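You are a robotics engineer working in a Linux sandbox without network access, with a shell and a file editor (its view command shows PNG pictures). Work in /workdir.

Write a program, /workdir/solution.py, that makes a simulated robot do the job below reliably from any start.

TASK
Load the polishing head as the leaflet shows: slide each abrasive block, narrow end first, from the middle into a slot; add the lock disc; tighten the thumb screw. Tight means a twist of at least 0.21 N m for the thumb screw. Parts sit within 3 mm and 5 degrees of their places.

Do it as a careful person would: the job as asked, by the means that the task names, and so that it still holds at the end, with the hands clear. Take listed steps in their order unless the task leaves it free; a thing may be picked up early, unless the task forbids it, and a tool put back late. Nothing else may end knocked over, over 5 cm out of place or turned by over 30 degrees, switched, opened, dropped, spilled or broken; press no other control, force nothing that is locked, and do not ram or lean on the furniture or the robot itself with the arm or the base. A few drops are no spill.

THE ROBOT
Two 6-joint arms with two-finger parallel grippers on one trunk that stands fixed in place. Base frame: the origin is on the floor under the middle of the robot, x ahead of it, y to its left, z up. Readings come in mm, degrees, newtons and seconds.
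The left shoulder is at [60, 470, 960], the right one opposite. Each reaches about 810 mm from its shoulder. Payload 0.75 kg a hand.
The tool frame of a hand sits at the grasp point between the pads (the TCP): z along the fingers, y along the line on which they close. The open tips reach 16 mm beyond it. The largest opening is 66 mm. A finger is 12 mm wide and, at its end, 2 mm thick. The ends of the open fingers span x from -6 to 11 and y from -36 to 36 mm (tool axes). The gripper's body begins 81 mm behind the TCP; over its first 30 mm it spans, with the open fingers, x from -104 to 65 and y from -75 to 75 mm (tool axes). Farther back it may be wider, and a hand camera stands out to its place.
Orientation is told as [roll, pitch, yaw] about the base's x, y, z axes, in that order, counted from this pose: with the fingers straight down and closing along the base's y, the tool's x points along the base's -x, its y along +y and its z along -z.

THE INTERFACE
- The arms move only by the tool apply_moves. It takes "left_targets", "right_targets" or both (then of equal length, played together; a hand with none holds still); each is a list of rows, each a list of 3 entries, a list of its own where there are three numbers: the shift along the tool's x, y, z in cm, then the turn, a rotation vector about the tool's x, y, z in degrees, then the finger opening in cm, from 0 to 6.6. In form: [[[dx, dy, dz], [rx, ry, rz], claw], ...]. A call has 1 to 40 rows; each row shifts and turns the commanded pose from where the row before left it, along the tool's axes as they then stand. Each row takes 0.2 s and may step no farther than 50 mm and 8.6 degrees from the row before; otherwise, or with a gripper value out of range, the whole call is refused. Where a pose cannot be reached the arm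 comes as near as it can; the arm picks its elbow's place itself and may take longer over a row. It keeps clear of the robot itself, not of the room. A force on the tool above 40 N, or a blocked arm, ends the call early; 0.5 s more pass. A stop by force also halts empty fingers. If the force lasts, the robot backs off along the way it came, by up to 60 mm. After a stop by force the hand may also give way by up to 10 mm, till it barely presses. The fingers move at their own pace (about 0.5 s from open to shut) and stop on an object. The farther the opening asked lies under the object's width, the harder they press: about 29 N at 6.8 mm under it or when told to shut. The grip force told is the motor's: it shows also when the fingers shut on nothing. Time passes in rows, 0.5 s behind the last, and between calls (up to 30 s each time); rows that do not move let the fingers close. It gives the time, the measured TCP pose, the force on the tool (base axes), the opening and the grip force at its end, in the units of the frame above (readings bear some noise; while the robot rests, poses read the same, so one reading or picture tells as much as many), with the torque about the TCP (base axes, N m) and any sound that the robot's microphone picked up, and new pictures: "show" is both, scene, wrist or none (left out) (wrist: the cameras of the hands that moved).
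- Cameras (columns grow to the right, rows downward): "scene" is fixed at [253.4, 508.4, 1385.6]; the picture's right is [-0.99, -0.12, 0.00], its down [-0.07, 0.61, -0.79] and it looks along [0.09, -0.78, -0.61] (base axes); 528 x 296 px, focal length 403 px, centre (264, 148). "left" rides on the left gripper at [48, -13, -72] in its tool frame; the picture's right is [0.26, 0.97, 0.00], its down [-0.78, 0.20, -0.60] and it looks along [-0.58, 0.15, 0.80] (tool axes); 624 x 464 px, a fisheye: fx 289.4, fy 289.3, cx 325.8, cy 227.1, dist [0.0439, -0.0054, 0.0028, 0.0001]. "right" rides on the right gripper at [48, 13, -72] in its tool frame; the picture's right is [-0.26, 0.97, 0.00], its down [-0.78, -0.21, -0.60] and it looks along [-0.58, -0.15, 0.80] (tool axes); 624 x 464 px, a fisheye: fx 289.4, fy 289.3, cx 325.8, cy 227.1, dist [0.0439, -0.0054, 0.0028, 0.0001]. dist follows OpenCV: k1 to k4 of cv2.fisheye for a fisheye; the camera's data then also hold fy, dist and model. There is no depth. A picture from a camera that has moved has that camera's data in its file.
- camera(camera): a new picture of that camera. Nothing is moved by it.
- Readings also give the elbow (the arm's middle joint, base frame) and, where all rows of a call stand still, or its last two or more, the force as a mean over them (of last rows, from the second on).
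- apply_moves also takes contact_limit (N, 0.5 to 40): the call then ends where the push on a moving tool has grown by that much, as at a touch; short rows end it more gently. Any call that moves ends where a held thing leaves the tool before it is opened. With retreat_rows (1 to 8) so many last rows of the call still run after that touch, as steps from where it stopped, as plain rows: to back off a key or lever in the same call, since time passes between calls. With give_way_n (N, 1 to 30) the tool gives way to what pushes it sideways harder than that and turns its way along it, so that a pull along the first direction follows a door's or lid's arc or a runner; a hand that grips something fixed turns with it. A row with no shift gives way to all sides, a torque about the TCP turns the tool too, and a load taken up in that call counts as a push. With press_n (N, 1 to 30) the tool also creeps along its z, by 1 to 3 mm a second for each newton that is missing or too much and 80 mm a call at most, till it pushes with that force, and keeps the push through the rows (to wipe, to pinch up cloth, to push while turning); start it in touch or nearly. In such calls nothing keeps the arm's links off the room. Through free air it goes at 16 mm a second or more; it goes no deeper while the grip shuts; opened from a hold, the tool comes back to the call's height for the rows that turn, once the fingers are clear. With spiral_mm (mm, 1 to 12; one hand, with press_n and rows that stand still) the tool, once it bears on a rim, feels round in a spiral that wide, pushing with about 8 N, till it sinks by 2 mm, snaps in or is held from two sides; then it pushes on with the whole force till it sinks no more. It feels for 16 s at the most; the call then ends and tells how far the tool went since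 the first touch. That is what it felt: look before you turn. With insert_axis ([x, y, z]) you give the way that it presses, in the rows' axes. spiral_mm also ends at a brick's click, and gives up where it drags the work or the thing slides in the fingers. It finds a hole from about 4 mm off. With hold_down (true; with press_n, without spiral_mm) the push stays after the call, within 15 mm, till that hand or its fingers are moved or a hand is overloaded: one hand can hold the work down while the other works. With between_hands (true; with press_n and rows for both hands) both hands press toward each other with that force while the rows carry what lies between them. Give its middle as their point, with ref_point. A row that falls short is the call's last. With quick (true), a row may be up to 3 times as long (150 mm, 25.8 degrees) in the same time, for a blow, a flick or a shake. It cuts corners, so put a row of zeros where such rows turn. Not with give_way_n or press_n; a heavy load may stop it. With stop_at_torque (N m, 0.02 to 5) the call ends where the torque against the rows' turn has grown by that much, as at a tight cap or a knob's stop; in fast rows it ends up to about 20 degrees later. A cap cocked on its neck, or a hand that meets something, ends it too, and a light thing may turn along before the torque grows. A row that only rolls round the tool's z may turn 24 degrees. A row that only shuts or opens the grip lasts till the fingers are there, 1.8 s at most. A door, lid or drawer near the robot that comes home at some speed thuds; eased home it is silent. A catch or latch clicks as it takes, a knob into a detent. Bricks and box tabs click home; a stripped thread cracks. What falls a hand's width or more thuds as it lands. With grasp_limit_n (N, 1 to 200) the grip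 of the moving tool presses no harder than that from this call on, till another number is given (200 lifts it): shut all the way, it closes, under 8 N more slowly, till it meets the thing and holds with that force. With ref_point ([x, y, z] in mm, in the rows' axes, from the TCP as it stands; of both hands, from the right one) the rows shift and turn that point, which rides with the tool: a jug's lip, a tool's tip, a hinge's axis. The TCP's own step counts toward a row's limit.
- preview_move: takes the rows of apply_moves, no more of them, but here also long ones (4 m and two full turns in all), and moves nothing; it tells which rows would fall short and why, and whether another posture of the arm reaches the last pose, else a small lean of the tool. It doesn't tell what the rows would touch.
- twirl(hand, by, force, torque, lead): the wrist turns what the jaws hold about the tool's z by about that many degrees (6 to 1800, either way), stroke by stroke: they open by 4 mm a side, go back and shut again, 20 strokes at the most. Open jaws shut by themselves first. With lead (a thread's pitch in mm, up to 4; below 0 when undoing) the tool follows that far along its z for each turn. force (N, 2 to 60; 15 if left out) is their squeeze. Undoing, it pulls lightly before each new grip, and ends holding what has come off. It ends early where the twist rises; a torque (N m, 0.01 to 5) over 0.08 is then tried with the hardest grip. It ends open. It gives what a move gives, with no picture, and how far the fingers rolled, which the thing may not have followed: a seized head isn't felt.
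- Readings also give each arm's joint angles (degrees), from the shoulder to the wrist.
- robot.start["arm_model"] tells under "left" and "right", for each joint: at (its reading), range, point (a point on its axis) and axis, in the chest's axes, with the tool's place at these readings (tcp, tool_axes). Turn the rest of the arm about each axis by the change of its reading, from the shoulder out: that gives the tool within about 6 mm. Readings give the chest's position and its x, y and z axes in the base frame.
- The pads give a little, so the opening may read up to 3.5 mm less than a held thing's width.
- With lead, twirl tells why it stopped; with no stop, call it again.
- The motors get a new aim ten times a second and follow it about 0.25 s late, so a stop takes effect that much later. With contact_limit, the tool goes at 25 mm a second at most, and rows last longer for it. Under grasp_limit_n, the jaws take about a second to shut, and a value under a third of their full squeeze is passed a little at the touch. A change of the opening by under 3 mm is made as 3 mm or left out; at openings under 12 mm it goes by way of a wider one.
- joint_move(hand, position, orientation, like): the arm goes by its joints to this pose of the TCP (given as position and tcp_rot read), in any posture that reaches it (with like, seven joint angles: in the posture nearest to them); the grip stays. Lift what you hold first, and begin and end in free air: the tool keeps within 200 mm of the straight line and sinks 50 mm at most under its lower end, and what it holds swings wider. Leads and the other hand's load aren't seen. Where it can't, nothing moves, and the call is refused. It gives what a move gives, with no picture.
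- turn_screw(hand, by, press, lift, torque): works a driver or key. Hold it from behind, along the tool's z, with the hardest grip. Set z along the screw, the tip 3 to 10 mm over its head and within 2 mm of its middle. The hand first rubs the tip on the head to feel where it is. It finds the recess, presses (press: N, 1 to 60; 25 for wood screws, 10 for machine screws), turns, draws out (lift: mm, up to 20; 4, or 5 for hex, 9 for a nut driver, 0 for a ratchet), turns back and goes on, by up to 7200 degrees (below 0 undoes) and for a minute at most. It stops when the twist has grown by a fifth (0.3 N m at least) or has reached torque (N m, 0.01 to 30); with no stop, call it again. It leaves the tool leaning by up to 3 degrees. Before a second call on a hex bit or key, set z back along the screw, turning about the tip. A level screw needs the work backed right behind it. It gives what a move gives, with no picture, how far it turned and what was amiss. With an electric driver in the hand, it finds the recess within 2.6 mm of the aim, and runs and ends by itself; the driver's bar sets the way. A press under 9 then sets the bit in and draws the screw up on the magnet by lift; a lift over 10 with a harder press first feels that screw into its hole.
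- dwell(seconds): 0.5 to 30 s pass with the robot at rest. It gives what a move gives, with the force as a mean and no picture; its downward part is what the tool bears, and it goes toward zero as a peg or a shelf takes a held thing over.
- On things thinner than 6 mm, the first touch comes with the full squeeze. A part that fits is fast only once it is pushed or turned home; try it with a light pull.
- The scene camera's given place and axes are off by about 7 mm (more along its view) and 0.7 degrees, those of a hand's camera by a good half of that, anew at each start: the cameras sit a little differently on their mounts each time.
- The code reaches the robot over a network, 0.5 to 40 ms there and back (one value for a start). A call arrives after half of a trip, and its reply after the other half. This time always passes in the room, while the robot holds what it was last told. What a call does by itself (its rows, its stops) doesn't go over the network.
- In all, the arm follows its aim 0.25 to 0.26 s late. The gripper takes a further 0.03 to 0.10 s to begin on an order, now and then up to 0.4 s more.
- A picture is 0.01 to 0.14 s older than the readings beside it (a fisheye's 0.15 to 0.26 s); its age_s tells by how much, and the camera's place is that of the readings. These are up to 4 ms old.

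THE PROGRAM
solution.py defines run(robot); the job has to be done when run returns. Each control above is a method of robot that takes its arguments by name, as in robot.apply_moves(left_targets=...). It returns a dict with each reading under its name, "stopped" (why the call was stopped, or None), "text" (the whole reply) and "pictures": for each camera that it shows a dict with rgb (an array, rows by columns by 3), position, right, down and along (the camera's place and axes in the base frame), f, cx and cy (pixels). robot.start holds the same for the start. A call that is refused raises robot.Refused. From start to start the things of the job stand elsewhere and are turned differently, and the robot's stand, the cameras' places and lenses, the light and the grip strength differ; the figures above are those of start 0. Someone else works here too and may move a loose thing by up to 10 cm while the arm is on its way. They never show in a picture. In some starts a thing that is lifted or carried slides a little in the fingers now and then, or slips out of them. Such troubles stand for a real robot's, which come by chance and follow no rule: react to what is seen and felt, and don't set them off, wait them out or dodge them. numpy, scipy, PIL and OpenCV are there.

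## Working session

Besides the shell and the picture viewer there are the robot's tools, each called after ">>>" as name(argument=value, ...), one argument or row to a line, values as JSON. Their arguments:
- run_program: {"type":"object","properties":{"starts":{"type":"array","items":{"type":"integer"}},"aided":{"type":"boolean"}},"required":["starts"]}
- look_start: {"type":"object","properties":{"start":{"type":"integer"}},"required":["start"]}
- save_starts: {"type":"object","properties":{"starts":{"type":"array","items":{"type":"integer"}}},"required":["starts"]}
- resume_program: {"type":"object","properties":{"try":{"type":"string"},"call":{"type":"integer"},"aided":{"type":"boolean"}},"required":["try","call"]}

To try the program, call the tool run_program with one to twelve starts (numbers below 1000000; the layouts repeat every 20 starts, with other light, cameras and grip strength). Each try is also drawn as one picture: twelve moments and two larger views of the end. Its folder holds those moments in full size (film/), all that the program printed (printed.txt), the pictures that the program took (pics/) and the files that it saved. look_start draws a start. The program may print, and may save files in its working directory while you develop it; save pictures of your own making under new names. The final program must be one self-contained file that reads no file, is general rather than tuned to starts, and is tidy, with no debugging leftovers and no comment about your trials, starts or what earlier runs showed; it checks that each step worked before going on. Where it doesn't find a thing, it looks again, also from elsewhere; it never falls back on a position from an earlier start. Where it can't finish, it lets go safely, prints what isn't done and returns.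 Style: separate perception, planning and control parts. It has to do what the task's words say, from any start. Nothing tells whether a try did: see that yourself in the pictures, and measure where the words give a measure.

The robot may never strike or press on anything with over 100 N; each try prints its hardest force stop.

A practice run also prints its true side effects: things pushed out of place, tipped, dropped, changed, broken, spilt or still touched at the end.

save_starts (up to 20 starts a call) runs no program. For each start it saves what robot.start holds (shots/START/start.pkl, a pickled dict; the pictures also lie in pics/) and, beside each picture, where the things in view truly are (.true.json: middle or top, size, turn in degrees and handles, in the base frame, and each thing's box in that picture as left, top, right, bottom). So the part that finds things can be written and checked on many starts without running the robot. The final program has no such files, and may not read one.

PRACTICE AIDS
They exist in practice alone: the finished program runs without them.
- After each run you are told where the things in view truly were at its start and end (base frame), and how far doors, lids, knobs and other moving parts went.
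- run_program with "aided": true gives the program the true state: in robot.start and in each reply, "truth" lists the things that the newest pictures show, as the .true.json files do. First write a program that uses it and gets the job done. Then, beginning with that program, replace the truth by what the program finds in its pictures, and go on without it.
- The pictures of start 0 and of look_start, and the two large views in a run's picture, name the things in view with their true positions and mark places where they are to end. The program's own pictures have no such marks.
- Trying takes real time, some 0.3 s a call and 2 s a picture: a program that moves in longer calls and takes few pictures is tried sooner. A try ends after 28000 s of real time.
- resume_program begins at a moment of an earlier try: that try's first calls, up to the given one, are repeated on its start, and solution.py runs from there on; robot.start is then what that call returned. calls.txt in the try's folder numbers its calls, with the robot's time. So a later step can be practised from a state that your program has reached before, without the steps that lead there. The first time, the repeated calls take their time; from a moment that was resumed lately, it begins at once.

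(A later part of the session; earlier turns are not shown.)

>>> run_program(
  starts=[8],
  aided=true,
)

```text
start 8: the program ran to its end; ended at 19 s after 13 calls; force stops 0; side effects: none; picture: runs/003_start8/film.png
truly, at the start (base frame, mm): abrasive block middle [317.0, 148.0, 740.0], turned -74.0 degrees; abrasive block middle [288.0, 64.0, 740.0], turned 50.0 degrees; abrasive block middle [299.0, -23.0, 740.0], turned 96.0 degrees; abrasive block middle [296.0, -140.0, 740.0], turned 14.0 degrees; abrasive block middle [317.0, -274.0, 740.0], turned -173.0 degrees; abrasive block middle [389.0, -294.0, 740.0], turned 36.0 degrees; lock disc middle [404.0, 53.0, 729.0], turned -91.0 degrees; thumb screw middle [449.0, 155.0, 744.0], turned -92.0 degrees; screw holder middle [449.0, 155.0, 734.0], turned -89.0 degrees; polishing head middle [475.0, -110.0, 746.0], turned -90.0 degrees; laid stone strip middle [553.0, 102.0, 728.0], turned 44.0 degrees; laid stone strip middle [566.0, 154.0, 728.0], turned -46.0 degrees; laid stone strip middle [577.0, 101.0, 728.0], turned 44.0 degrees; laid stone strip middle [555.0, 207.0, 728.0], turned 44.0 degrees; laid stone strip middle [590.0, 153.0, 728.0], turned -46.0 degrees; laid stone strip middle [601.0, 101.0, 728.0], turned 44.0 degrees
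truly, at the end (base frame, mm): abrasive block middle [317.0, 148.0, 740.0], turned -74.0 degrees; abrasive block middle [288.0, 64.0, 740.0], turned 50.0 degrees; abrasive block middle [299.0, -23.0, 740.0], turned 96.0 degrees; abrasive block middle [296.0, -140.0, 740.0], turned 14.0 degrees; abrasive block middle [317.0, -274.0, 740.0], turned -173.0 degrees; abrasive block middle [389.0, -294.0, 740.0], turned 36.0 degrees; lock disc middle [404.0, 53.0, 729.0], turned -91.0 degrees; thumb screw middle [449.0, 155.0, 744.0], turned -92.0 degrees; laid stone strip middle [553.0, 102.0, 728.0], turned 44.0 degrees; laid stone strip middle [577.0, 101.0, 728.0], turned 44.0 degrees; laid stone strip middle [601.0, 101.0, 728.0], turned 44.0 degrees; polishing head middle [475.0, -110.0, 746.0], turned -90.0 degrees; laid stone strip middle [624.0, 100.0, 728.0], turned 44.0 degrees; laid stone strip middle [566.0, 154.0, 728.0], turned -46.0 degrees; laid stone strip middle [648.0, 100.0, 728.0], turned 44.0 degrees; laid stone strip middle [590.0, 153.0, 728.0], turned -46.0 degrees
rip', 'centre': [553.0, 102.0, 728.0], 'size': [72.0, 14.0, 8.0], 'yaw': 44.0, 'tilt': 0, 'foot_top_z': [724.0, 732.0]}, {'name': 'screw holder', 'centre': [449.0, 155.0, 734.0], 'size': [50.0, 50.0, 28.0], 'yaw': -89.0, 'tilt': 0, 'foot_top_z': [720.0, 748.0]}, {'name': 'laid stone strip', 'centre': [577.0, 101.0, 728.0], 'size': [72.0, 14.0, 8.0], 'yaw': 44.0, 'tilt': 0, 'foot_top_z': [724.0, 732.0]}, {'name': 'laid stone strip', 'centre': [601.0, 101.0, 728.0], 'size': [72.0, 14.0, 8.0], 'yaw': 44.0, 'tilt': 0, 'foot_top_z': [724.0, 732.0]}, {'name': 'broken stone strip', 'centre': [533.0, 478.0, 724.0], 'size': [57.0, 14.0, 8.0], 'yaw': -28.0, 'tilt': 0, 'foot_top_z': [720.0, 728.0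]}, {'name': 'laid stone strip', 'centre': [624.0, 100.0, 728.0], 'size': [72.0, 14.0, 8.0], 'yaw': 44.0, 'tilt': 0, 'foot_top_z': [724.0, 732.0]}, {'name': 'laid stone strip', 'centre': [558.0, 312.0, 728.0], 'size': [72.0, 14.0, 8.0], 'yaw': 44.0, 'tilt': 0, 'foot_top_z': [724.0, 732.0]}]
go [ 560. -130.  900.] [  0. -20.   0.] -> [557.1, -129.5, 900.6] [-0.1, -19.3, -0.3] [-11.6, -9.0, -0.6] [38.3, 44.6, 0.0, 53.5, -13.0, 67.2, 42.1] None 6.2
go [ 620. -130.  880.] [  0. -15.   0.] -> [602.9, -128.8, 890.1] [0.5, -16.7, -0.3] [-4.0, -3.1, 1.8] [35.0, 64.6, 0.0, 16.4, -9.2, 85.1, 34.9] None 7.2
go [ 475. -110.  900.] [ 0. 25.  0.] -> [576.9, -127.9, 888.8] [0.1, -9.6, -0.4] [-7.2, -4.2, 0.8] [35.2, 64.6, 0.0, 15.6, -5.4, 91.9, 35.0] None 8.1
go [ 475. -110.  830.] [ 0. 20.  0.] -> [585.6, -124.1, 870.0] [0.5, -11.2, 0.0] [-4.6, -3.4, 1.7] [35.2, 67.3, 0.0, 14.1, -6.0, 89.2, 34.7] None 8.8
go [ 475. -110.  790.] [0. 0. 0.] -> [607.4, -130.2, 820.3] [-0.7, -30.1, 0.4] [16.0, 11.2, -2.9] [37.4, 54.2, 0.0, 54.1, -23.9, 49.8, 49.1] None 10.4
go [ 440. -110.  790.] [  0. -20.   0.] -> [578.9, -130.4, 805.4] [-0.7, -50.8, 0.2] [8.8, 8.0, -5.4] [43.1, 48.0, 0.0, 80.1, -74.1, 33.8, 101.6] None 11.9
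go [326. -39. 800.] [0. 0. 0.] -> [506.2, -79.0, 782.3] [0.7, -33.4, -3.9] [-1.2, -13.6, 11.0] [49.6, 49.4, 0.0, 73.1, -39.7, 42.9, 79.4] None 13.6
go [326. -39. 790.] [ 0.  0. 60.] -> [521.9, -60.8, 801.0] [-30.6, -21.2, 62.7] [11.4, 1.0, 14.6] [49.4, 49.5, 0.0, 70.1, -40.8, 40.5, 19.6] None 16.2
go [412.  59. 790.] [0. 0. 0.] -> [527.7, 6.6, 787.0] [-12.6, -29.2, 25.0] [-11.4, -14.6, 2.6] [52.7, 70.3, 0.0, 29.0, -27.7, 63.1, 39.8] None 17.9
go [446. 161. 800.] [0. 0. 0.] -> [527.5, 6.6, 786.3] [-12.6, -29.2, 24.8] [-12.2, -14.7, 2.8] [52.7, 70.5, 0.0, 28.6, -27.6, 63.3, 39.8] None 18.6
```

```bash
cd /workdir && ls runs/003_start8 runs/003_start8/pics && cat runs/003_start8/calls.txt | cut -c1-300 && head -c 2500 runs/003_start8/printed.txt | tail -c 300; grep -v stone runs/003_start8/printed.txt | head -40
```

```text
runs/003_start8:
calls.txt
film
film.png
log.pkl
pics
printed.txt
solution.py

runs/003_start8/pics:
000_left.json
000_left.png
000_right.json
000_right.png
000_scene.json
000_scene.png
002_right.json
002_right.png
003_right.json
003_right.png
005_right.json
005_right.png
006_right.json
006_right.png
007_right.json
007_right.png
008_right.json
008_right.png
009_right.json
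009_right.png
011_right.json
011_right.png
012_right.json
012_right.png
013_right.json
013_right.png
015_right.json
015_right.png
016_scene.json
016_scene.png
1 2.5 s apply_moves
2 4.3 s apply_moves
3 6.2 s apply_moves
4 7.2 s apply_moves
5 8.1 s apply_moves
6 8.8 s apply_moves
7 10.4 s apply_moves
8 11.9 s apply_moves
9 13.6 s apply_moves
10 16.2 s apply_moves
11 17.9 s apply_moves
12 18.6 s apply_moves
13 18.6 s camera
[72.0, 14.0, 8.0], 'yaw': 44.0, 'tilt': 0, 'foot_top_z': [724.0, 732.0]}, {'name': 'laid stone strip', 'centre': [555.0, 207.0, 728.0], 'size': [72.0, 14.0, 8.0], 'yaw': 44.0, 'tilt': 0, 'foot_top_z': [724.0, 732.0]}, {'name': 'laid stone strip', 'centre': [590.0, 153.0, 728.0], 'size': [72.0, 14.0,dict_keys(['stopped', 'text', 'time_s', 'left_position', 'left_tcp_rot', 'left_force', 'left_wrist_torque', 'left_gripper_width', 'left_gripper_force', 'left_joint angles', 'left_elbow', 'right_position', 'right_tcp_rot', 'right_force', 'right_wrist_torque', 'right_gripper_width', 'right_gripper_force', 'right_joint angles', 'right_elbow', 'chest position', 'chest axes', 'truth', 'pictures', 'arm_model'])
go [ 300.  380. 1000.] [0. 0. 0.] -> [300.6, 379.0, 1000.2] [-0.7, -0.2, 0.2] [6.7, -2.8, 1.9] [20.3, -18.2, 0.0, 120.5, 0.6, 77.4, 20.3] None 2.5
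go [ 400. -110.  950.] [0. 0. 0.] -> [400.3, -113.1, 951.1] [-0.1, 0.1, 0.3] [-7.7, -8.6, -1.7] [46.4, 28.8, 0.0, 69.4, 0.0, 81.9, 46.0] None 4.3
time_s: 4.3
left_position: [300.4, 379.1, 1000.0]
left_tcp_rot: [-0.7, -0.2, 0.2]
left_force: [5.1, -3.2, 1.2]
left_mean force: [5.64, -3.21, 1.63]
left_wrist_torque: [-0.01, -0.09, 0.12]
left_gripper_width: 66.0
left_gripper_force: 0.1
left_joint angles: [20.3, -18.3, 0.0, 120.6, 0.6, 77.4, 20.3]
left_elbow: [25.0, 483.0, 1264.0]
right_position: [400.3, -113.1, 951.1]
right_tcp_rot: [-0.1, 0.1, 0.3]
right_force: [-7.7, -8.6, -1.7]
right_mean force: [-6.93, -8.06, -1.47]
right_wrist_torque: [-0.12, 0.04, 0.09]
right_gripper_width: 66.0
right_gripper_force: 0.1
right_joint angles: [46.4, 28.8, 0.0, 69.4, 0.0, 81.9, 46.0]
right_elbow: [195.9, -327.0, 1194.1]
right joints allow a turn about the tool's z of: [120.0, -220.0]
chest position: [0.0, -0.2, 959.9]
chest axes: [[1.0, 0.0, 0.0], [0.0, 1.0, 0.0], [0.0, 0.0, 1.0]]
go [ 560. -130.  900.] [  0. -20.   0.] -> [557.1, -129.5, 900.6] [-0.1, -19.3, -0.3] [-11.6, -9.0, -0.6] [38.3, 44.6, 0.0, 53.5, -13.0, 67.2, 42.1] None 6.2
go [ 620. -130.  880.] [  0. -15.   0.] -> [602.9, -128.8, 890.1] [0.5, -16.7, -0.3] [-4.0, -3.1, 1.8] [35.0, 64.6, 0.0, 16.4, -9.2, 85.1, 34.9] None 7.2
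go [ 475. -110.  900.] [ 0. 25.  0.] -> [576.9, -127.9, 888.8] [0.1, -9.6, -0.4] [-7.2, -4.2, 0.8] [35.2, 64.6, 0.0, 15.6, -5.4, 91.9, 35.0] None 8.1
go [ 475. -110.  830.] [ 0. 20.  0.] -> [585.6, -124.1, 870.0] [0.5, -11.2, 0.0] [-4.6, -3.4, 1.7] [35.2, 67.3, 0.0, 14.1, -6.0, 89.2, 34.7] None 8.8
go [ 475. -110.  790.] [0. 0. 0.] -> [607.4, -130.2, 820.3] [-0.7, -30.1, 0.4] [16.0, 11.2, -2.9] [37.4, 54.2, 0.0, 54.1, -23.9, 49.8, 49.1] None 10.4
go [ 440. -110.  790.] [  0. -20.   0.] -> [578.9, -130.4, 805.4] [-0.7, -50.8, 0.2] [8.8, 8.0, -5.4] [43.1, 48.0, 0.0, 80.1, -74.1, 33.8, 101.6] None 11.9
go [326. -39. 800.] [0. 0. 0.] -> [506.2, -79.0, 782.3] [0.7, -33.4, -3.9] [-1.2, -13.6, 11.0] [49.6, 49.4, 0.0, 73.1, -39.7, 42.9, 79.4] None 13.6
go [326. -39. 790.] [ 0.  0. 60.] -> [521.9, -60.8, 801.0] [-30.6, -21.2, 62.7] [11.4, 1.0, 14.6] [49.4, 49.5, 0.0, 70.1, -40.8, 40.5, 19.6] None 16.2
go [412.  59. 790.] [0. 0. 0.] -> [527.7, 6.6, 787.0] [-12.6, -29.2, 25.0] [-11.4, -14.6, 2.6] [52.7, 70.3, 0.0, 29.0, -27.7, 63.1, 39.8] None 17.9
go [446. 161. 800.] [0. 0. 0.] -> [527.5, 6.6, 786.3] [-12.6, -29.2, 24.8] [-12.2, -14.7, 2.8] [52.7, 70.5, 0.0, 28.6, -27.6, 63.3, 39.8] None 18.6
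```

View /workdir/runs/003_start8/film.png

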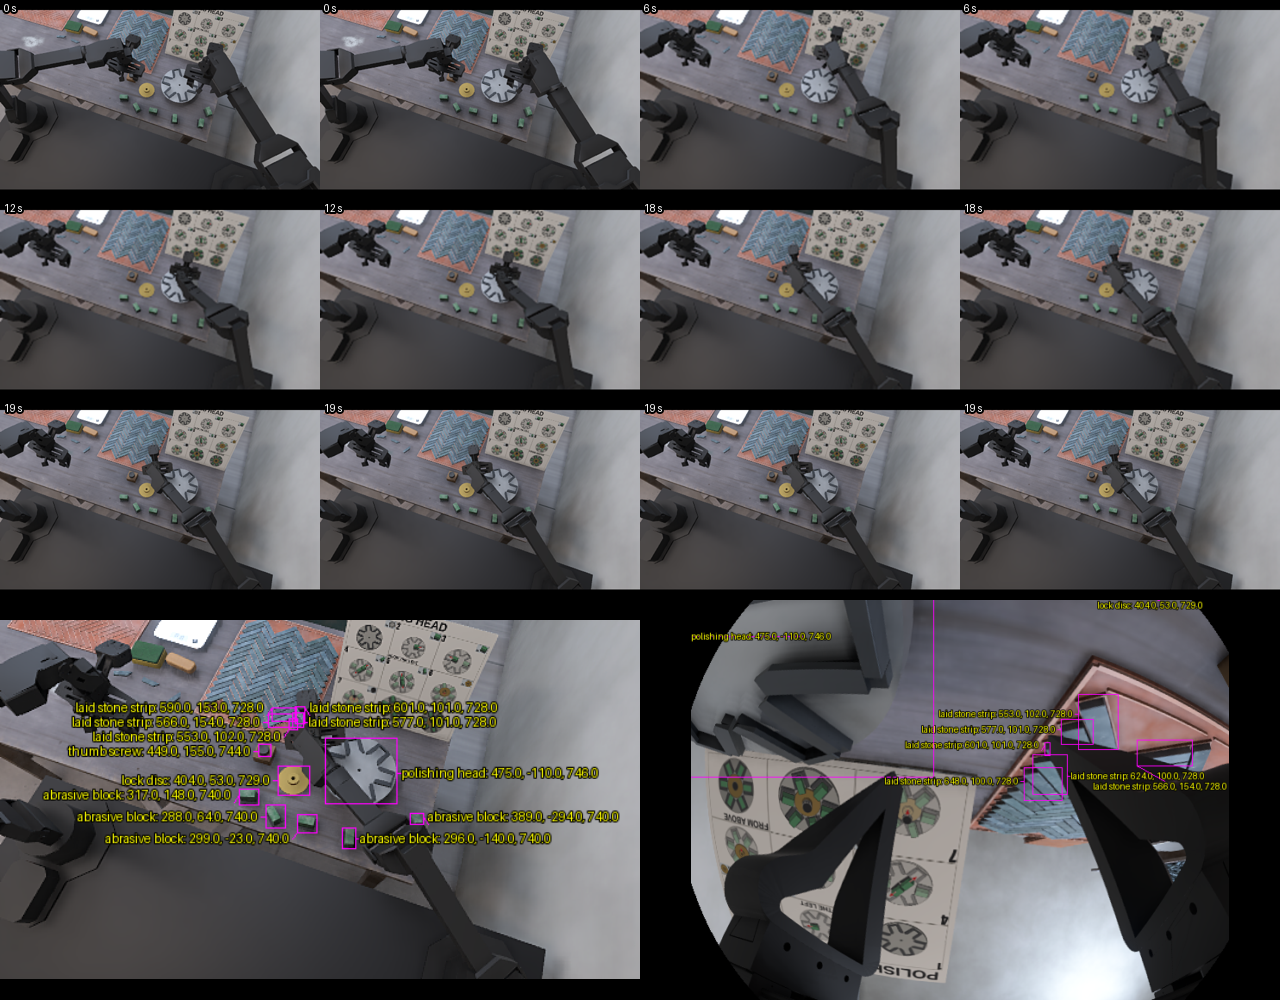

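```bash
cd /workdir && cat > dev/mont.py <<'E'
import sys
from PIL import Image, ImageDraw
def mont(files,out,cols=3,scale=1.0,crop=None,rot=0):
    ims=[]
    for f in files:
        im=Image.open(f).convert('RGB')
        if crop: im=im.crop(crop)
        if rot: im=im.rotate(rot,expand=True)
        im=im.resize((int(im.width*scale),int(im.height*scale)),Image.LANCZOS)
        ImageDraw.Draw(im).text((3,3),f.split('/')[-1],fill=(255,255,0))
        ims.append(im)
    W=max(i.width for i in ims);H=max(i.height for i in ims)
    cols=min(cols,len(ims))
    m=Image.new('RGB',(W*cols,H*((len(ims)+cols-1)//cols)))
    for i,im in enumerate(ims): m.paste(im,((i%cols)*W,(i//cols)*H))
    m.save(out)
if __name__=='__main__':
    import argparse
    a=argparse.ArgumentParser();a.add_argument('files',nargs='+');a.add_argument('-o',default='/workdir/pics/m.png');a.add_argument('-c',type=int,default=3);a.add_argument('-s',type=float,default=1);a.add_argument('--crop',type=int,nargs=4);a.add_argument('-r',type=int,default=0)
    a=a.parse_args();mont(a.files,a.o,a.c,a.s,a.crop,a.r)
E
P=runs/003_start8/pics; python3 dev/mont.py $P/002_right.png $P/003_right.png $P/005_right.png $P/008_right.png -c 2 -s 1.5 -r 180
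```

```text
(no output)
```

View /workdir/pics/m.png

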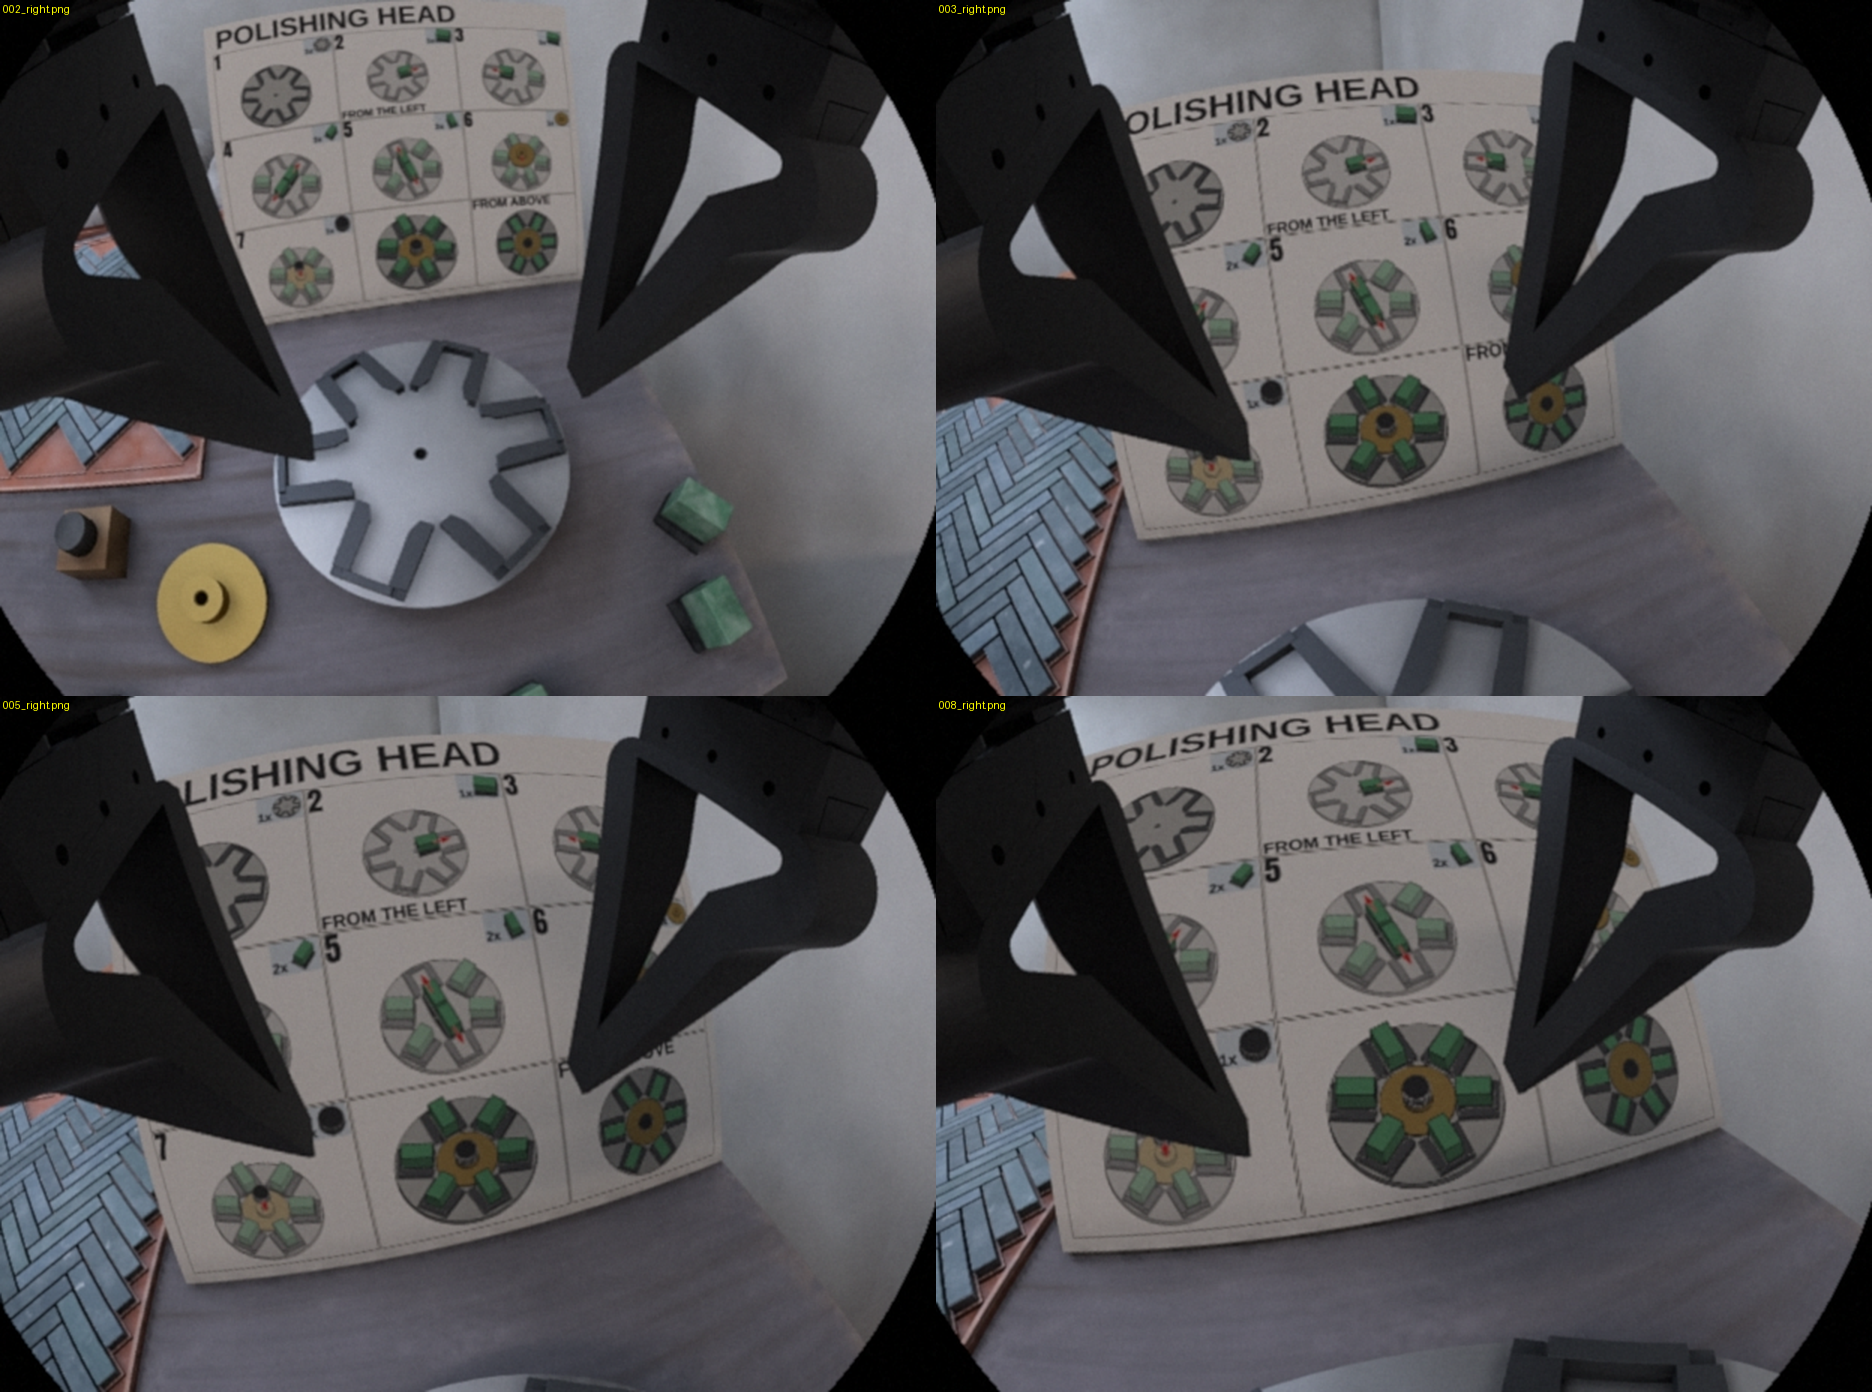

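```bash
cd /workdir && cat > dev/base.py <<'E'
import numpy as np, pickle
from scipy.spatial.transform import Rotation as Rot
R0=np.diag([-1.,1,-1])
def rpy2R(r): return Rot.from_euler('xyz',r,degrees=True).as_matrix()@R0
def R2rpy(R): return Rot.from_matrix(R@R0).as_euler('xyz',degrees=True)
def Rx(a): return Rot.from_euler('x',a,degrees=True).as_matrix()
def Ry(a): return Rot.from_euler('y',a,degrees=True).as_matrix()
def Rz(a): return Rot.from_euler('z',a,degrees=True).as_matrix()
def ori(yaw,lean=0): return Rz(yaw)@Ry(lean)@R0
SH={'left':np.array([60,470,960.]),'right':np.array([60,-470,960.])}
def fk(hand,q):
    s=1 if hand=='right' else -1
    q1,q2,_,q4,q5,q6,q7=q
    R=Rz(s*q1)@Ry(q2); p=SH[hand]+R@[60,0,300]
    R=R@Ry(q4); p=p+R@[0,0,300]
    R=R@Rz(s*q5)@Ry(q6)@Rz(s*q7)
    return p+R@[0,0,199.7],R
def ik(hand,p,R):
    s=1 if hand=='right' else -1
    w=p-R[:,2]*199.7-SH[hand]
    q1=np.degrees(np.arctan2(w[1],w[0])); r=np.hypot(w[0],w[1]); d=np.linalg.norm(w)
    a,b=305.94,300.
    if d>a+b: return None
    e=np.degrees(np.arccos((d*d-a*a-b*b)/(2*a*b)))
    up=np.degrees(np.arctan2(r,w[2]))-np.degrees(np.arccos((a*a+d*d-b*b)/(2*a*d)))
    q2=up-11.31;q4=e+11.31
    M=(Rz(q1)@Ry(q2+q4)).T@R
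    q5,q6,q7=Rot.from_matrix(M).as_euler('ZYZ',degrees=True)
    return np.array([s*q1,q2,0,q4,s*q5,q6,s*q7])
def ok(hand,p,R):
    q=ik(hand,np.array(p,float),R)
    return q is not None and q[1]<68 and q[3]>22 and abs(q[4])<170 and 8<q[5]<123 and abs(q[6])<172
class Arm:
    def __init__(s,robot,hand,log):
        s.r=robot;s.h=hand;s.last=robot.start;s.log=log
        s.p=np.array(robot.start[hand+'_position']);s.R=rpy2R(robot.start[hand+'_tcp_rot']);s.g=6.6
    def go(s,p,R,g=None,step=40,hold=3,**kw):
        p=np.array(p,float)
        if not ok(s.h,p,R):
            print('UNREACHABLE',p,R2rpy(R),ik(s.h,p,R));return None
        if g is not None: s.g=g
        rv=Rot.from_matrix(s.R.T@R).as_rotvec()
        q0=ik(s.h,s.p,s.R);q1=ik(s.h,p,R)
        n=int(max(1,np.ceil(np.linalg.norm(p-s.p)/step),np.ceil(np.degrees(np.linalg.norm(rv))/8)))
        poses=[(s.p+(p-s.p)*(i+1)/n,s.R@Rot.from_rotvec(rv*(i+1)/n).as_matrix()) for i in range(n)]
        if abs(q0[6]-q1[6])>120 or not all(ok(s.h,*x) for x in poses):
            n=int(max(n,np.ceil(np.abs(q1-q0).max()/5)))
            poses=[fk(s.h,q0+(q1-q0)*(i+1)/n) for i in range(n)]
            poses[-1]=(p,R)
        rows=[];pc,Rc=s.p,s.R
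        for pp,RR in poses:
            rows.append([list(Rc.T@(pp-pc)/10),list(np.degrees(Rot.from_matrix(Rc.T@RR).as_rotvec())),s.g]);pc,Rc=pp,RR
        rows+= [[[0,0,0],[0,0,0],s.g]]*hold
        while len(rows)>40:
            s.r.apply_moves(**{s.h+'_targets':rows[:30]});rows=rows[30:]
        o=s.r.apply_moves(**{s.h+'_targets':rows},**kw)
        s.p=p;s.R=R;s.last=o
        o['cmd']=(s.h,p,R);s.log.append(o)
        print(len(s.log)-1,'go',p.round(1),R2rpy(R).round(1),'-> err',(o[s.h+'_position']-p).round(1),np.degrees(Rot.from_matrix(rpy2R(o[s.h+'_tcp_rot'])@R.T).as_rotvec()).round(1),'F',o[s.h+'_force'],'q',o[s.h+'_joint angles'],'w',o[s.h+'_gripper_width'],o['stopped'],o['time_s'])
        return o
E
python3 - <<'E'
import sys; sys.path.insert(0,'/workdir/dev')
from base import *
for s in range(3):
    st=pickle.load(open(f'/workdir/shots/{s}/start.pkl','rb'))
    for h in ['left','right']:
        q=st[h+'_joint angles'];p,R=fk(h,q)
        print(p.round(1),st[h+'_position'],R2rpy(R).round(1),st[h+'_tcp_rot'],ik(h,p,R).round(1))
E
cat > dev/exp1.py <<'E'
def run(robot):
    log=[]
    L=Arm(robot,'left',log);R=Arm(robot,'right',log)
    L.go([300,380,1000],ori(0))
    H=np.array([425,-210,0.])
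    def shot(p,yaw,lean=0,**k):
        return R.go(p,ori(yaw,lean),show='wrist',**k)
    for yaw in (0,-60,60,120):
        shot(H+[0,0,880],yaw,15)
    for yaw in (150,90,30,-30,-90):
        shot(H+[0,0,800],yaw,0)
    for yaw,lean in ((-90,20),(-30,20),(-30,-20),(30,-20),(30,20),(90,-20),(90,-35)):
        shot(H+[0,0,805],yaw,lean)
    shot(H+[0,0,880],0,0)
    B=np.array([276,-168,0.])
    shot(B+[0,0,850],0,0)
    for yaw,lean,z in ((92,0,785),(92,25,785),(92,-25,785),(2,0,785),(2,-25,790),(-88,0,785),(-88,-25,790),(45,-25,790)):
        shot(B+[0,0,z],yaw,lean)
    shot(B+[0,0,850],0,0)
    R.go([300,-380,1000],ori(0))
    D=np.array([331,157,0.]);S=np.array([409,60,0.])
    for p,yaw,lean in ((D+[0,0,850],0,0),(D+[0,0,780],0,0),(D+[0,0,780],-45,-30),(S+[0,0,800],-45,0),(S+[0,0,790],-45,-30),(S+[0,0,790],-45,0),(S+[0,0,900],0,0)):
        L.go(p,ori(yaw,lean),show='wrist')
    pickle.dump(log,open('log.pkl','wb'))
E
cat dev/base.py dev/exp1.py > solution.py
```

```text
[350.7  40.6 974.1] [350.2, 40.8, 974.3] [ 1.2  0.8 -0.3] [1.2, 0.8, -0.2] [55.9 35.6  0.  53.5 -0.  92.3 55.6]
[ 367.5 -434.2 1006.9] [367.4, -434.3, 1007.1] [-0.2  1.1  0.2] [-0.2, 1.0, 0.1] [ 6.70e+00 -7.70e+00  0.00e+00  1.09e+02 -1.00e-01  7.98e+01  6.50e+00]
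[336.9 105.2 994.9] [337.0, 105.9, 994.9] [ 1.   0.8 -0.3] [1.0, 0.8, -0.2] [52.8 21.   0.  73.6 -0.  86.7 52.5]
[ 374.4 -183.5  984.8] [374.1, -183.4, 984.7] [-0.8  1.   0.3] [-0.8, 1.0, 0.3] [42.3 14.7  0.  85.   0.1 81.6 42. ]
[ 282.2   61.8 1068.3] [282.1, 62.5, 1068.0] [ 1.1  0.7 -0.2] [1.2, 0.7, -0.2] [6.140e+01 2.350e+01 0.000e+00 5.560e+01 1.000e-01 1.022e+02 6.120e+01]
[ 301.4 -184.3 1076.5] [301.3, -184.8, 1076.6] [-0.8  0.6  0.3] [-0.8, 0.7, 0.2] [49.8  3.5  0.  82.6  0.  94.9 49.5]
```

>>> run_program(
  starts=[11],
)

```text
start 11: the program ran to its end; ended at 94 s after 34 calls; force stops 0; side effects: none; picture: runs/004_start11/film.png
truly, at the start (base frame, mm): abrasive block middle [295.0, 55.0, 740.0], turned -94.0 degrees; abrasive block middle [269.0, -40.0, 740.0], turned 18.0 degrees; abrasive block middle [371.0, -39.0, 740.0], turned -69.0 degrees; abrasive block middle [276.0, -168.0, 740.0], turned 92.0 degrees; abrasive block middle [258.0, -310.0, 740.0], turned -26.0 degrees; abrasive block middle [348.0, -366.0, 740.0], turned 42.0 degrees; lock disc middle [331.0, 157.0, 729.0], turned -109.0 degrees; thumb screw middle [409.0, 60.0, 744.0], turned -90.0 degrees; polishing head middle [425.0, -210.0, 746.0], turned -90.0 degrees; screw holder middle [409.0, 60.0, 734.0], turned -87.0 degrees; laid stone strip middle [505.0, 107.0, 728.0], turned 44.0 degrees; laid stone strip middle [516.0, 54.0, 728.0], turned -46.0 degrees; laid stone strip middle [503.0, 2.0, 728.0], turned 44.0 degrees; laid stone strip middle [529.0, 107.0, 728.0], turned 44.0 degrees; laid stone strip middle [518.0, 159.0, 728.0], turned -46.0 degrees; laid stone strip middle [540.0, 54.0, 728.0], turned -46.0 degrees
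truly, at the end (base frame, mm): abrasive block middle [295.0, 55.0, 740.0], turned -94.0 degrees; abrasive block middle [269.0, -40.0, 740.0], turned 18.0 degrees; abrasive block middle [371.0, -39.0, 740.0], turned -69.0 degrees; abrasive block middle [276.0, -168.0, 740.0], turned 92.0 degrees; abrasive block middle [258.0, -310.0, 740.0], turned -26.0 degrees; abrasive block middle [348.0, -366.0, 740.0], turned 42.0 degrees; lock disc middle [331.0, 157.0, 729.0], turned -109.0 degrees; thumb screw middle [409.0, 60.0, 744.0], turned -90.0 degrees; screw holder middle [409.0, 60.0, 734.0], turned -87.0 degrees; laid stone strip middle [516.0, 54.0, 728.0], turned -46.0 degrees; laid stone strip middle [505.0, 107.0, 728.0], turned 44.0 degrees; laid stone strip middle [503.0, 2.0, 728.0], turned 44.0 degrees; laid stone strip middle [529.0, 107.0, 728.0], turned 44.0 degrees; laid stone strip middle [527.0, 1.0, 728.0], turned 44.0 degrees; laid stone strip middle [540.0, 54.0, 728.0], turned -46.0 degrees; laid stone strip middle [518.0, 159.0, 728.0], turned -46.0 degrees
.6, 34.9, 0.0, 97.9, -13.9, 69.3, -23.7] w 65.9 None 58.1
21 go [ 276. -168.  785.] [  0. -25.  92.] -> err [ 1.   1.2 -1.9] [-0.4 -0.1  0.2] F [3.0, 3.9, -5.0] q [45.0, 19.7, 0.0, 129.4, 53.8, 22.2, -96.2] w 65.9 None 60.7
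22 go [ 276. -168.  785.] [0. 0. 2.] -> err [ 3.1 -4.2  1.7] [-0.2 -0.4  0.3] F [-4.5, -6.9, 1.3] q [53.9, 23.1, 0.0, 115.9, -0.6, 41.0, 52.0] w 65.9 None 67.8
23 go [ 276. -168.  790.] [  0. -25.   2.] -> err [ 5.3 -1.7 -1.9] [-0.6 -0.  -0.1] F [4.1, 7.4, -5.1] q [65.5, 21.0, 0.0, 125.3, -47.2, 31.4, 103.9] w 65.9 None 69.8
24 go [ 276. -168.  785.] [  0.   0. -88.] -> err [ 0.7 -0.3  1.5] [-0.3 -0.4  0.8] F [-5.9, -6.2, 2.5] q [54.6, 23.3, 0.0, 115.4, -0.7, 41.2, 142.3] w 65.9 None 73.3
25 go [ 276. -168.  790.] [  0. -25. -88.] -> err [ 2.6 -1.8  1.2] [ 0.  -0.6 -0.1] F [-3.8, -7.9, 1.3] q [60.9, 34.3, 0.0, 98.1, -13.9, 69.7, 156.5] w 65.9 None 75.3
UNREACHABLE [ 276. -168.  790.] [ 3.18055468e-15 -2.50000000e+01  4.50000000e+01] [ 57.17390099  15.98030874   0.         134.43869811 -45.31942671
   7.20039519  56.15544637]
26 go [ 276. -168.  850.] [0. 0. 0.] -> err [ 0.7  2.6 -3.6] [-0.6 -0.2  0.3] F [3.9, 7.0, -2.7] q [54.8, 15.9, 0.0, 112.4, -0.6, 52.1, 54.9] w 65.9 None 78.9
27 go [ 300. -380. 1000.] [0. 0. 0.] -> err [-3.6  2.7 -5.5] [-0.1  0.5  0.2] F [-1.6, 0.4, -5.0] q [21.3, -18.0, 0.0, 121.4, 0.2, 77.1, 21.0] w 65.9 None 81.4
28 go [331. 157. 850.] [0. 0. 0.] -> err [1.5 2.2 2.2] [-0.3  0.   0. ] F [-5.3, 6.0, 0.6] q [48.6, 21.0, 0.0, 102.7, 0.3, 56.1, 48.5] w 65.9 None 84.0
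29 go [331. 157. 780.] [0. 0. 0.] -> err [ 4.3 -2.7  7. ] [-0.9 -0.5  0.2] F [0.8, 0.1, 2.5] q [48.8, 29.1, 0.0, 104.4, 0.3, 45.5, 48.7] w 65.9 None 85.5
UNREACHABLE [331. 157. 780.] [ 6.36110936e-15 -3.00000000e+01 -4.50000000e+01] [  50.41846095   22.1716594     0.          128.7661128  -106.97629868
    2.82959161  111.69184867]
30 go [409.  60. 800.] [  0.   0. -45.] -> err [1.1 1.9 2.3] [-0.1 -0.   0.5] F [-8.6, 10.0, 1.5] q [49.3, 47.4, 0.0, 65.6, 0.1, 66.9, 4.7] w 65.9 None 87.9
31 go [409.  60. 790.] [  0. -30. -45.] -> err [ 2.3  2.2 -6.6] [0.6 0.6 0.2] F [8.5, -7.1, -4.9] q [50.2, 36.3, 0.0, 97.7, -8.9, 17.3, 13.2] w 65.9 None 89.8
32 go [409.  60. 790.] [  0.   0. -45.] -> err [-2.3 -2.   1.7] [ 0.1 -0.1 -0.2] F [-6.4, 6.6, 2.2] q [50.0, 48.7, 0.0, 65.3, -0.2, 66.1, 4.7] w 65.9 None 91.8
33 go [409.  60. 900.] [0. 0. 0.] -> err [ -3.8   0.2 -11.2] [ 1.   0.9 -0.6] F [0.7, -1.0, -3.7] q [49.9, 42.1, 0.0, 58.2, 0.1, 81.0, 49.2] w 65.9 None 94.1
```

```bash
cd /workdir && ls runs/004_start11/pics/*.png | tr '\n' ' '; cut -c1-200 runs/004_start11/printed.txt | head -22; python3 - <<'E'
import pickle
from PIL import Image
log=pickle.load(open('/workdir/runs/004_start11/log.pkl','rb'))
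import os
os.makedirs('/workdir/pics/e1',exist_ok=True)
for i,o in enumerate(log):
    for c,p in o['pictures'].items():
        Image.fromarray(p['rgb']).save(f'/workdir/pics/e1/{i:02d}.png')
E
python3 dev/mont.py pics/e1/0[5-8].png -c 2 -s 1.5 -r 180
```

```text
runs/004_start11/pics/000_left.png runs/004_start11/pics/000_right.png runs/004_start11/pics/000_scene.png runs/004_start11/pics/002_right.png runs/004_start11/pics/003_right.png runs/004_start11/pics/005_right.png runs/004_start11/pics/006_right.png runs/004_start11/pics/008_right.png runs/004_start11/pics/009_right.png runs/004_start11/pics/010_right.png runs/004_start11/pics/012_right.png runs/004_start11/pics/013_right.png runs/004_start11/pics/015_right.png runs/004_start11/pics/016_right.png runs/004_start11/pics/017_right.png runs/004_start11/pics/019_right.png runs/004_start11/pics/020_right.png runs/004_start11/pics/021_right.png runs/004_start11/pics/023_right.png runs/004_start11/pics/024_right.png runs/004_start11/pics/026_right.png runs/004_start11/pics/027_right.png runs/004_start11/pics/029_right.png runs/004_start11/pics/030_right.png runs/004_start11/pics/031_right.png runs/004_start11/pics/033_right.png runs/004_start11/pics/034_right.png runs/004_start11/pics/036_right.png runs/004_start11/pics/037_right.png runs/004_start11/pics/040_left.png runs/004_start11/pics/042_left.png runs/004_start11/pics/043_left.png runs/004_start11/pics/044_left.png runs/004_start11/pics/046_left.png runs/004_start11/pics/047_left.png 0 go [ 300.  380. 1000.] [0. 0. 0.] -> err [ 0.  -2.4 -0.3] [-0.5  0.2  0. ] F [5.4, -3.4, 1.8] q [20.6, -18.0, 0.0, 120.4, 0.6, 77.6, 20.5] w 65.9 None 2.8
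1 go [ 425. -210.  880.] [ 0. 15.  0.] -> err [-3.2  0.6  0.5] [-0.4 -0.2  0.2] F [-9.9, -6.6, -0.7] q [32.4, 32.0, 0.0, 79.3, 7.6, 81.6, 30.3] w 65.9 None 4.7
2 go [ 425. -210.  880.] [  0.  15. -60.] -> err [-0.1  2.  -5.5] [-0.5  0.5  0.5] F [9.6, 5.1, -2.0] q [29.1, 25.5, 0.0, 91.7, 16.5, 64.7, 81.4] w 65.9 None 7.5
3 go [ 425. -210.  880.] [-0. 15. 60.] -> err [ 2.7  0.  -1.4] [-0.1 -0.  -0.7] F [5.4, 3.5, -0.3] q [37.8, 34.0, 0.0, 76.4, -5.6, 83.9, -20.3] w 65.9 None 11.6
4 go [ 425. -210.  880.] [  0.  15. 120.] -> err [ 2.4 -0.9 -5.6] [-0.6  0.6 -0.8] F [9.7, 8.2, -1.0] q [41.6, 27.4, 0.0, 88.6, -15.8, 68.9, -71.3] w 65.9 None 14.3
5 go [ 425. -210.  800.] [  0.   0. 150.] -> err [0.7 3.5 3.7] [ 0.3 -0.6  0.2] F [-2.2, -1.0, 2.1] q [35.8, 31.7, 0.0, 95.2, -0.2, 52.4, -114.3] w 65.9 None 16.5
6 go [ 425. -210.  800.] [ 0.  0. 90.] -> err [-0.3  1.3  1.9] [-0.1 -0.2  0.5] F [-1.7, -2.0, 2.7] q [35.7, 32.0, 0.0, 95.2, -0.2, 52.8, -54.7] w 65.9 None 19.3
7 go [ 425. -210.  800.] [ 0.  0. 30.] -> err [-0.4  1.3  1.3] [-0.2 -0.1  0.6] F [-4.1, -3.8, 0.4] q [35.7, 32.1, 0.0, 95.2, -0.2, 52.8, 5.2] w 65.9 None 22.0
8 go [ 425. -210.  800.] [  0.   0. -30.] -> err [0.  1.8 1.2] [ 0.  -0.1  0.3] F [-1.5, -0.8, 1.3] q [35.7, 32.1, 0.0, 95.1, -0.1, 52.6, 65.3] w 65.9 None 24.8
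9 go [ 425. -210.  800.] [  0.   0. -90.] -> err [-0.9  1.6  1.2] [-0.   0.2  0.6] F [-4.1, -3.3, 1.0] q [35.6, 32.1, 0.0, 95.1, 0.1, 52.9, 125.0] w 65.9 None 27.5
10 go [ 425. -210.  805.] [  0.  20. -90.] -> err [-0.6  2.5 -4.7] [-0.4  0.6 -0.1] F [8.6, 6.4, -4.6] q [28.1, 28.8, 0.0, 104.5, 27.4, 40.9, 98.2] w 65.9 None 29.2
11 go [ 425. -210.  805.] [  0.  20. -30.] -> err [ 0.5 -1.6  1.1] [-0.   0.1 -0.7] F [-9.6, -5.8, 1.4] q [27.8, 37.8, 0.0, 86.0, 18.3, 68.2, 49.8] w 65.9 None 32.0
12 go [ 425. -210.  805.] [  0. -20. -30.] -> err [ 1.9 -0.9 -5. ] [-0.3  0.5  0.1] F [7.4, 7.4, -3.6] q [43.5, 30.5, 0.0, 101.4, -26.8, 46.0, 91.7] w 65.9 None 34.1
13 go [ 425. -210.  805.] [  0. -20.  30.] -> err [-0.3  2.6 -3.5] [-0.1  0.4  0.2] F [5.8, 6.3, -4.5] q [36.7, 24.3, 0.0, 112.6, -5.2, 23.7, 10.8] w 65.9 None 36.9
14 go [ 425. -210.  805.] [ 0. 20. 30.] -> err [-1.6  1.3  1.3] [-0.1 -0.2  0.4] F [-10.5, -7.1, 1.6] q [35.1, 43.9, 0.0, 74.2, 1.4, 81.9, 4.3] w 65.9 None 39.0
15 go [ 425. -210.  805.] [  0. -20.  90.] -> err [-0.6  2.3 -4.5] [-0.2  0.7  0. ] F [8.8, 5.9, -3.8] q [28.0, 28.8, 0.0, 104.5, 27.6, 41.1, -82.1] w 65.9 None 42.0
16 go [ 425. -210.  805.] [  0. -35.  90.] -> err [2.4 3.4 2.1] [ 0.2 -0.4  0.1] F [4.3, 2.2, -1.2] q [22.0, 28.7, 0.0, 109.7, 54.6, 40.8, -110.7] w 65.9 None 43.6
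17 go [ 425. -210.  880.] [0. 0. 0.] -> err [-0.5 -4.3 -9.7] [-0.6  1.   0.1] F [1.1, -1.0, -4.5] q [35.0, 25.3, 0.0, 91.6, 0.1, 64.3, 34.8] w 65.9 None 50.7
18 go [ 276. -168.  850.] [0. 0. 0.] -> err [ 4.   0.3 -2.4] [-0.5 -0.   0.2] F [6.1, 7.0, -2.7] q [54.1, 15.9, 0.0, 112.2, -0.3, 52.4, 54.0] w 65.9 None 52.6
19 go [ 276. -168.  785.] [ 0.  0. 92.] -> err [5.1 1.8 4.9] [ 0.4 -0.7 -0.3] F [1.2, 2.0, 3.0] q [54.1, 23.1, 0.0, 114.9, -0.5, 41.3, -37.3] w 65.9 None 56.2
20 go [ 276. -168.  785.] [-0. 25. 92.] -> err [ 4.4 -2.4  1.9] [ 0.  -0.5 -0.1] F [-3.8, -8.0, 2.3] q [60.6, 34.9, 0.0, 97.9, -13.9, 69.3, -23.7] w 65.9 None 58.1
21 go [ 276. -168.  785.] [  0. -25.  92.] -> err [ 1.   1.2 -1.9] [-0.4 -0.1  0.2] F [3.0, 3.9, -5.0] q [45.0, 19.7, 0.0, 129.4, 53.8, 22.2, -96.2] w 65.9 None 60.7
```

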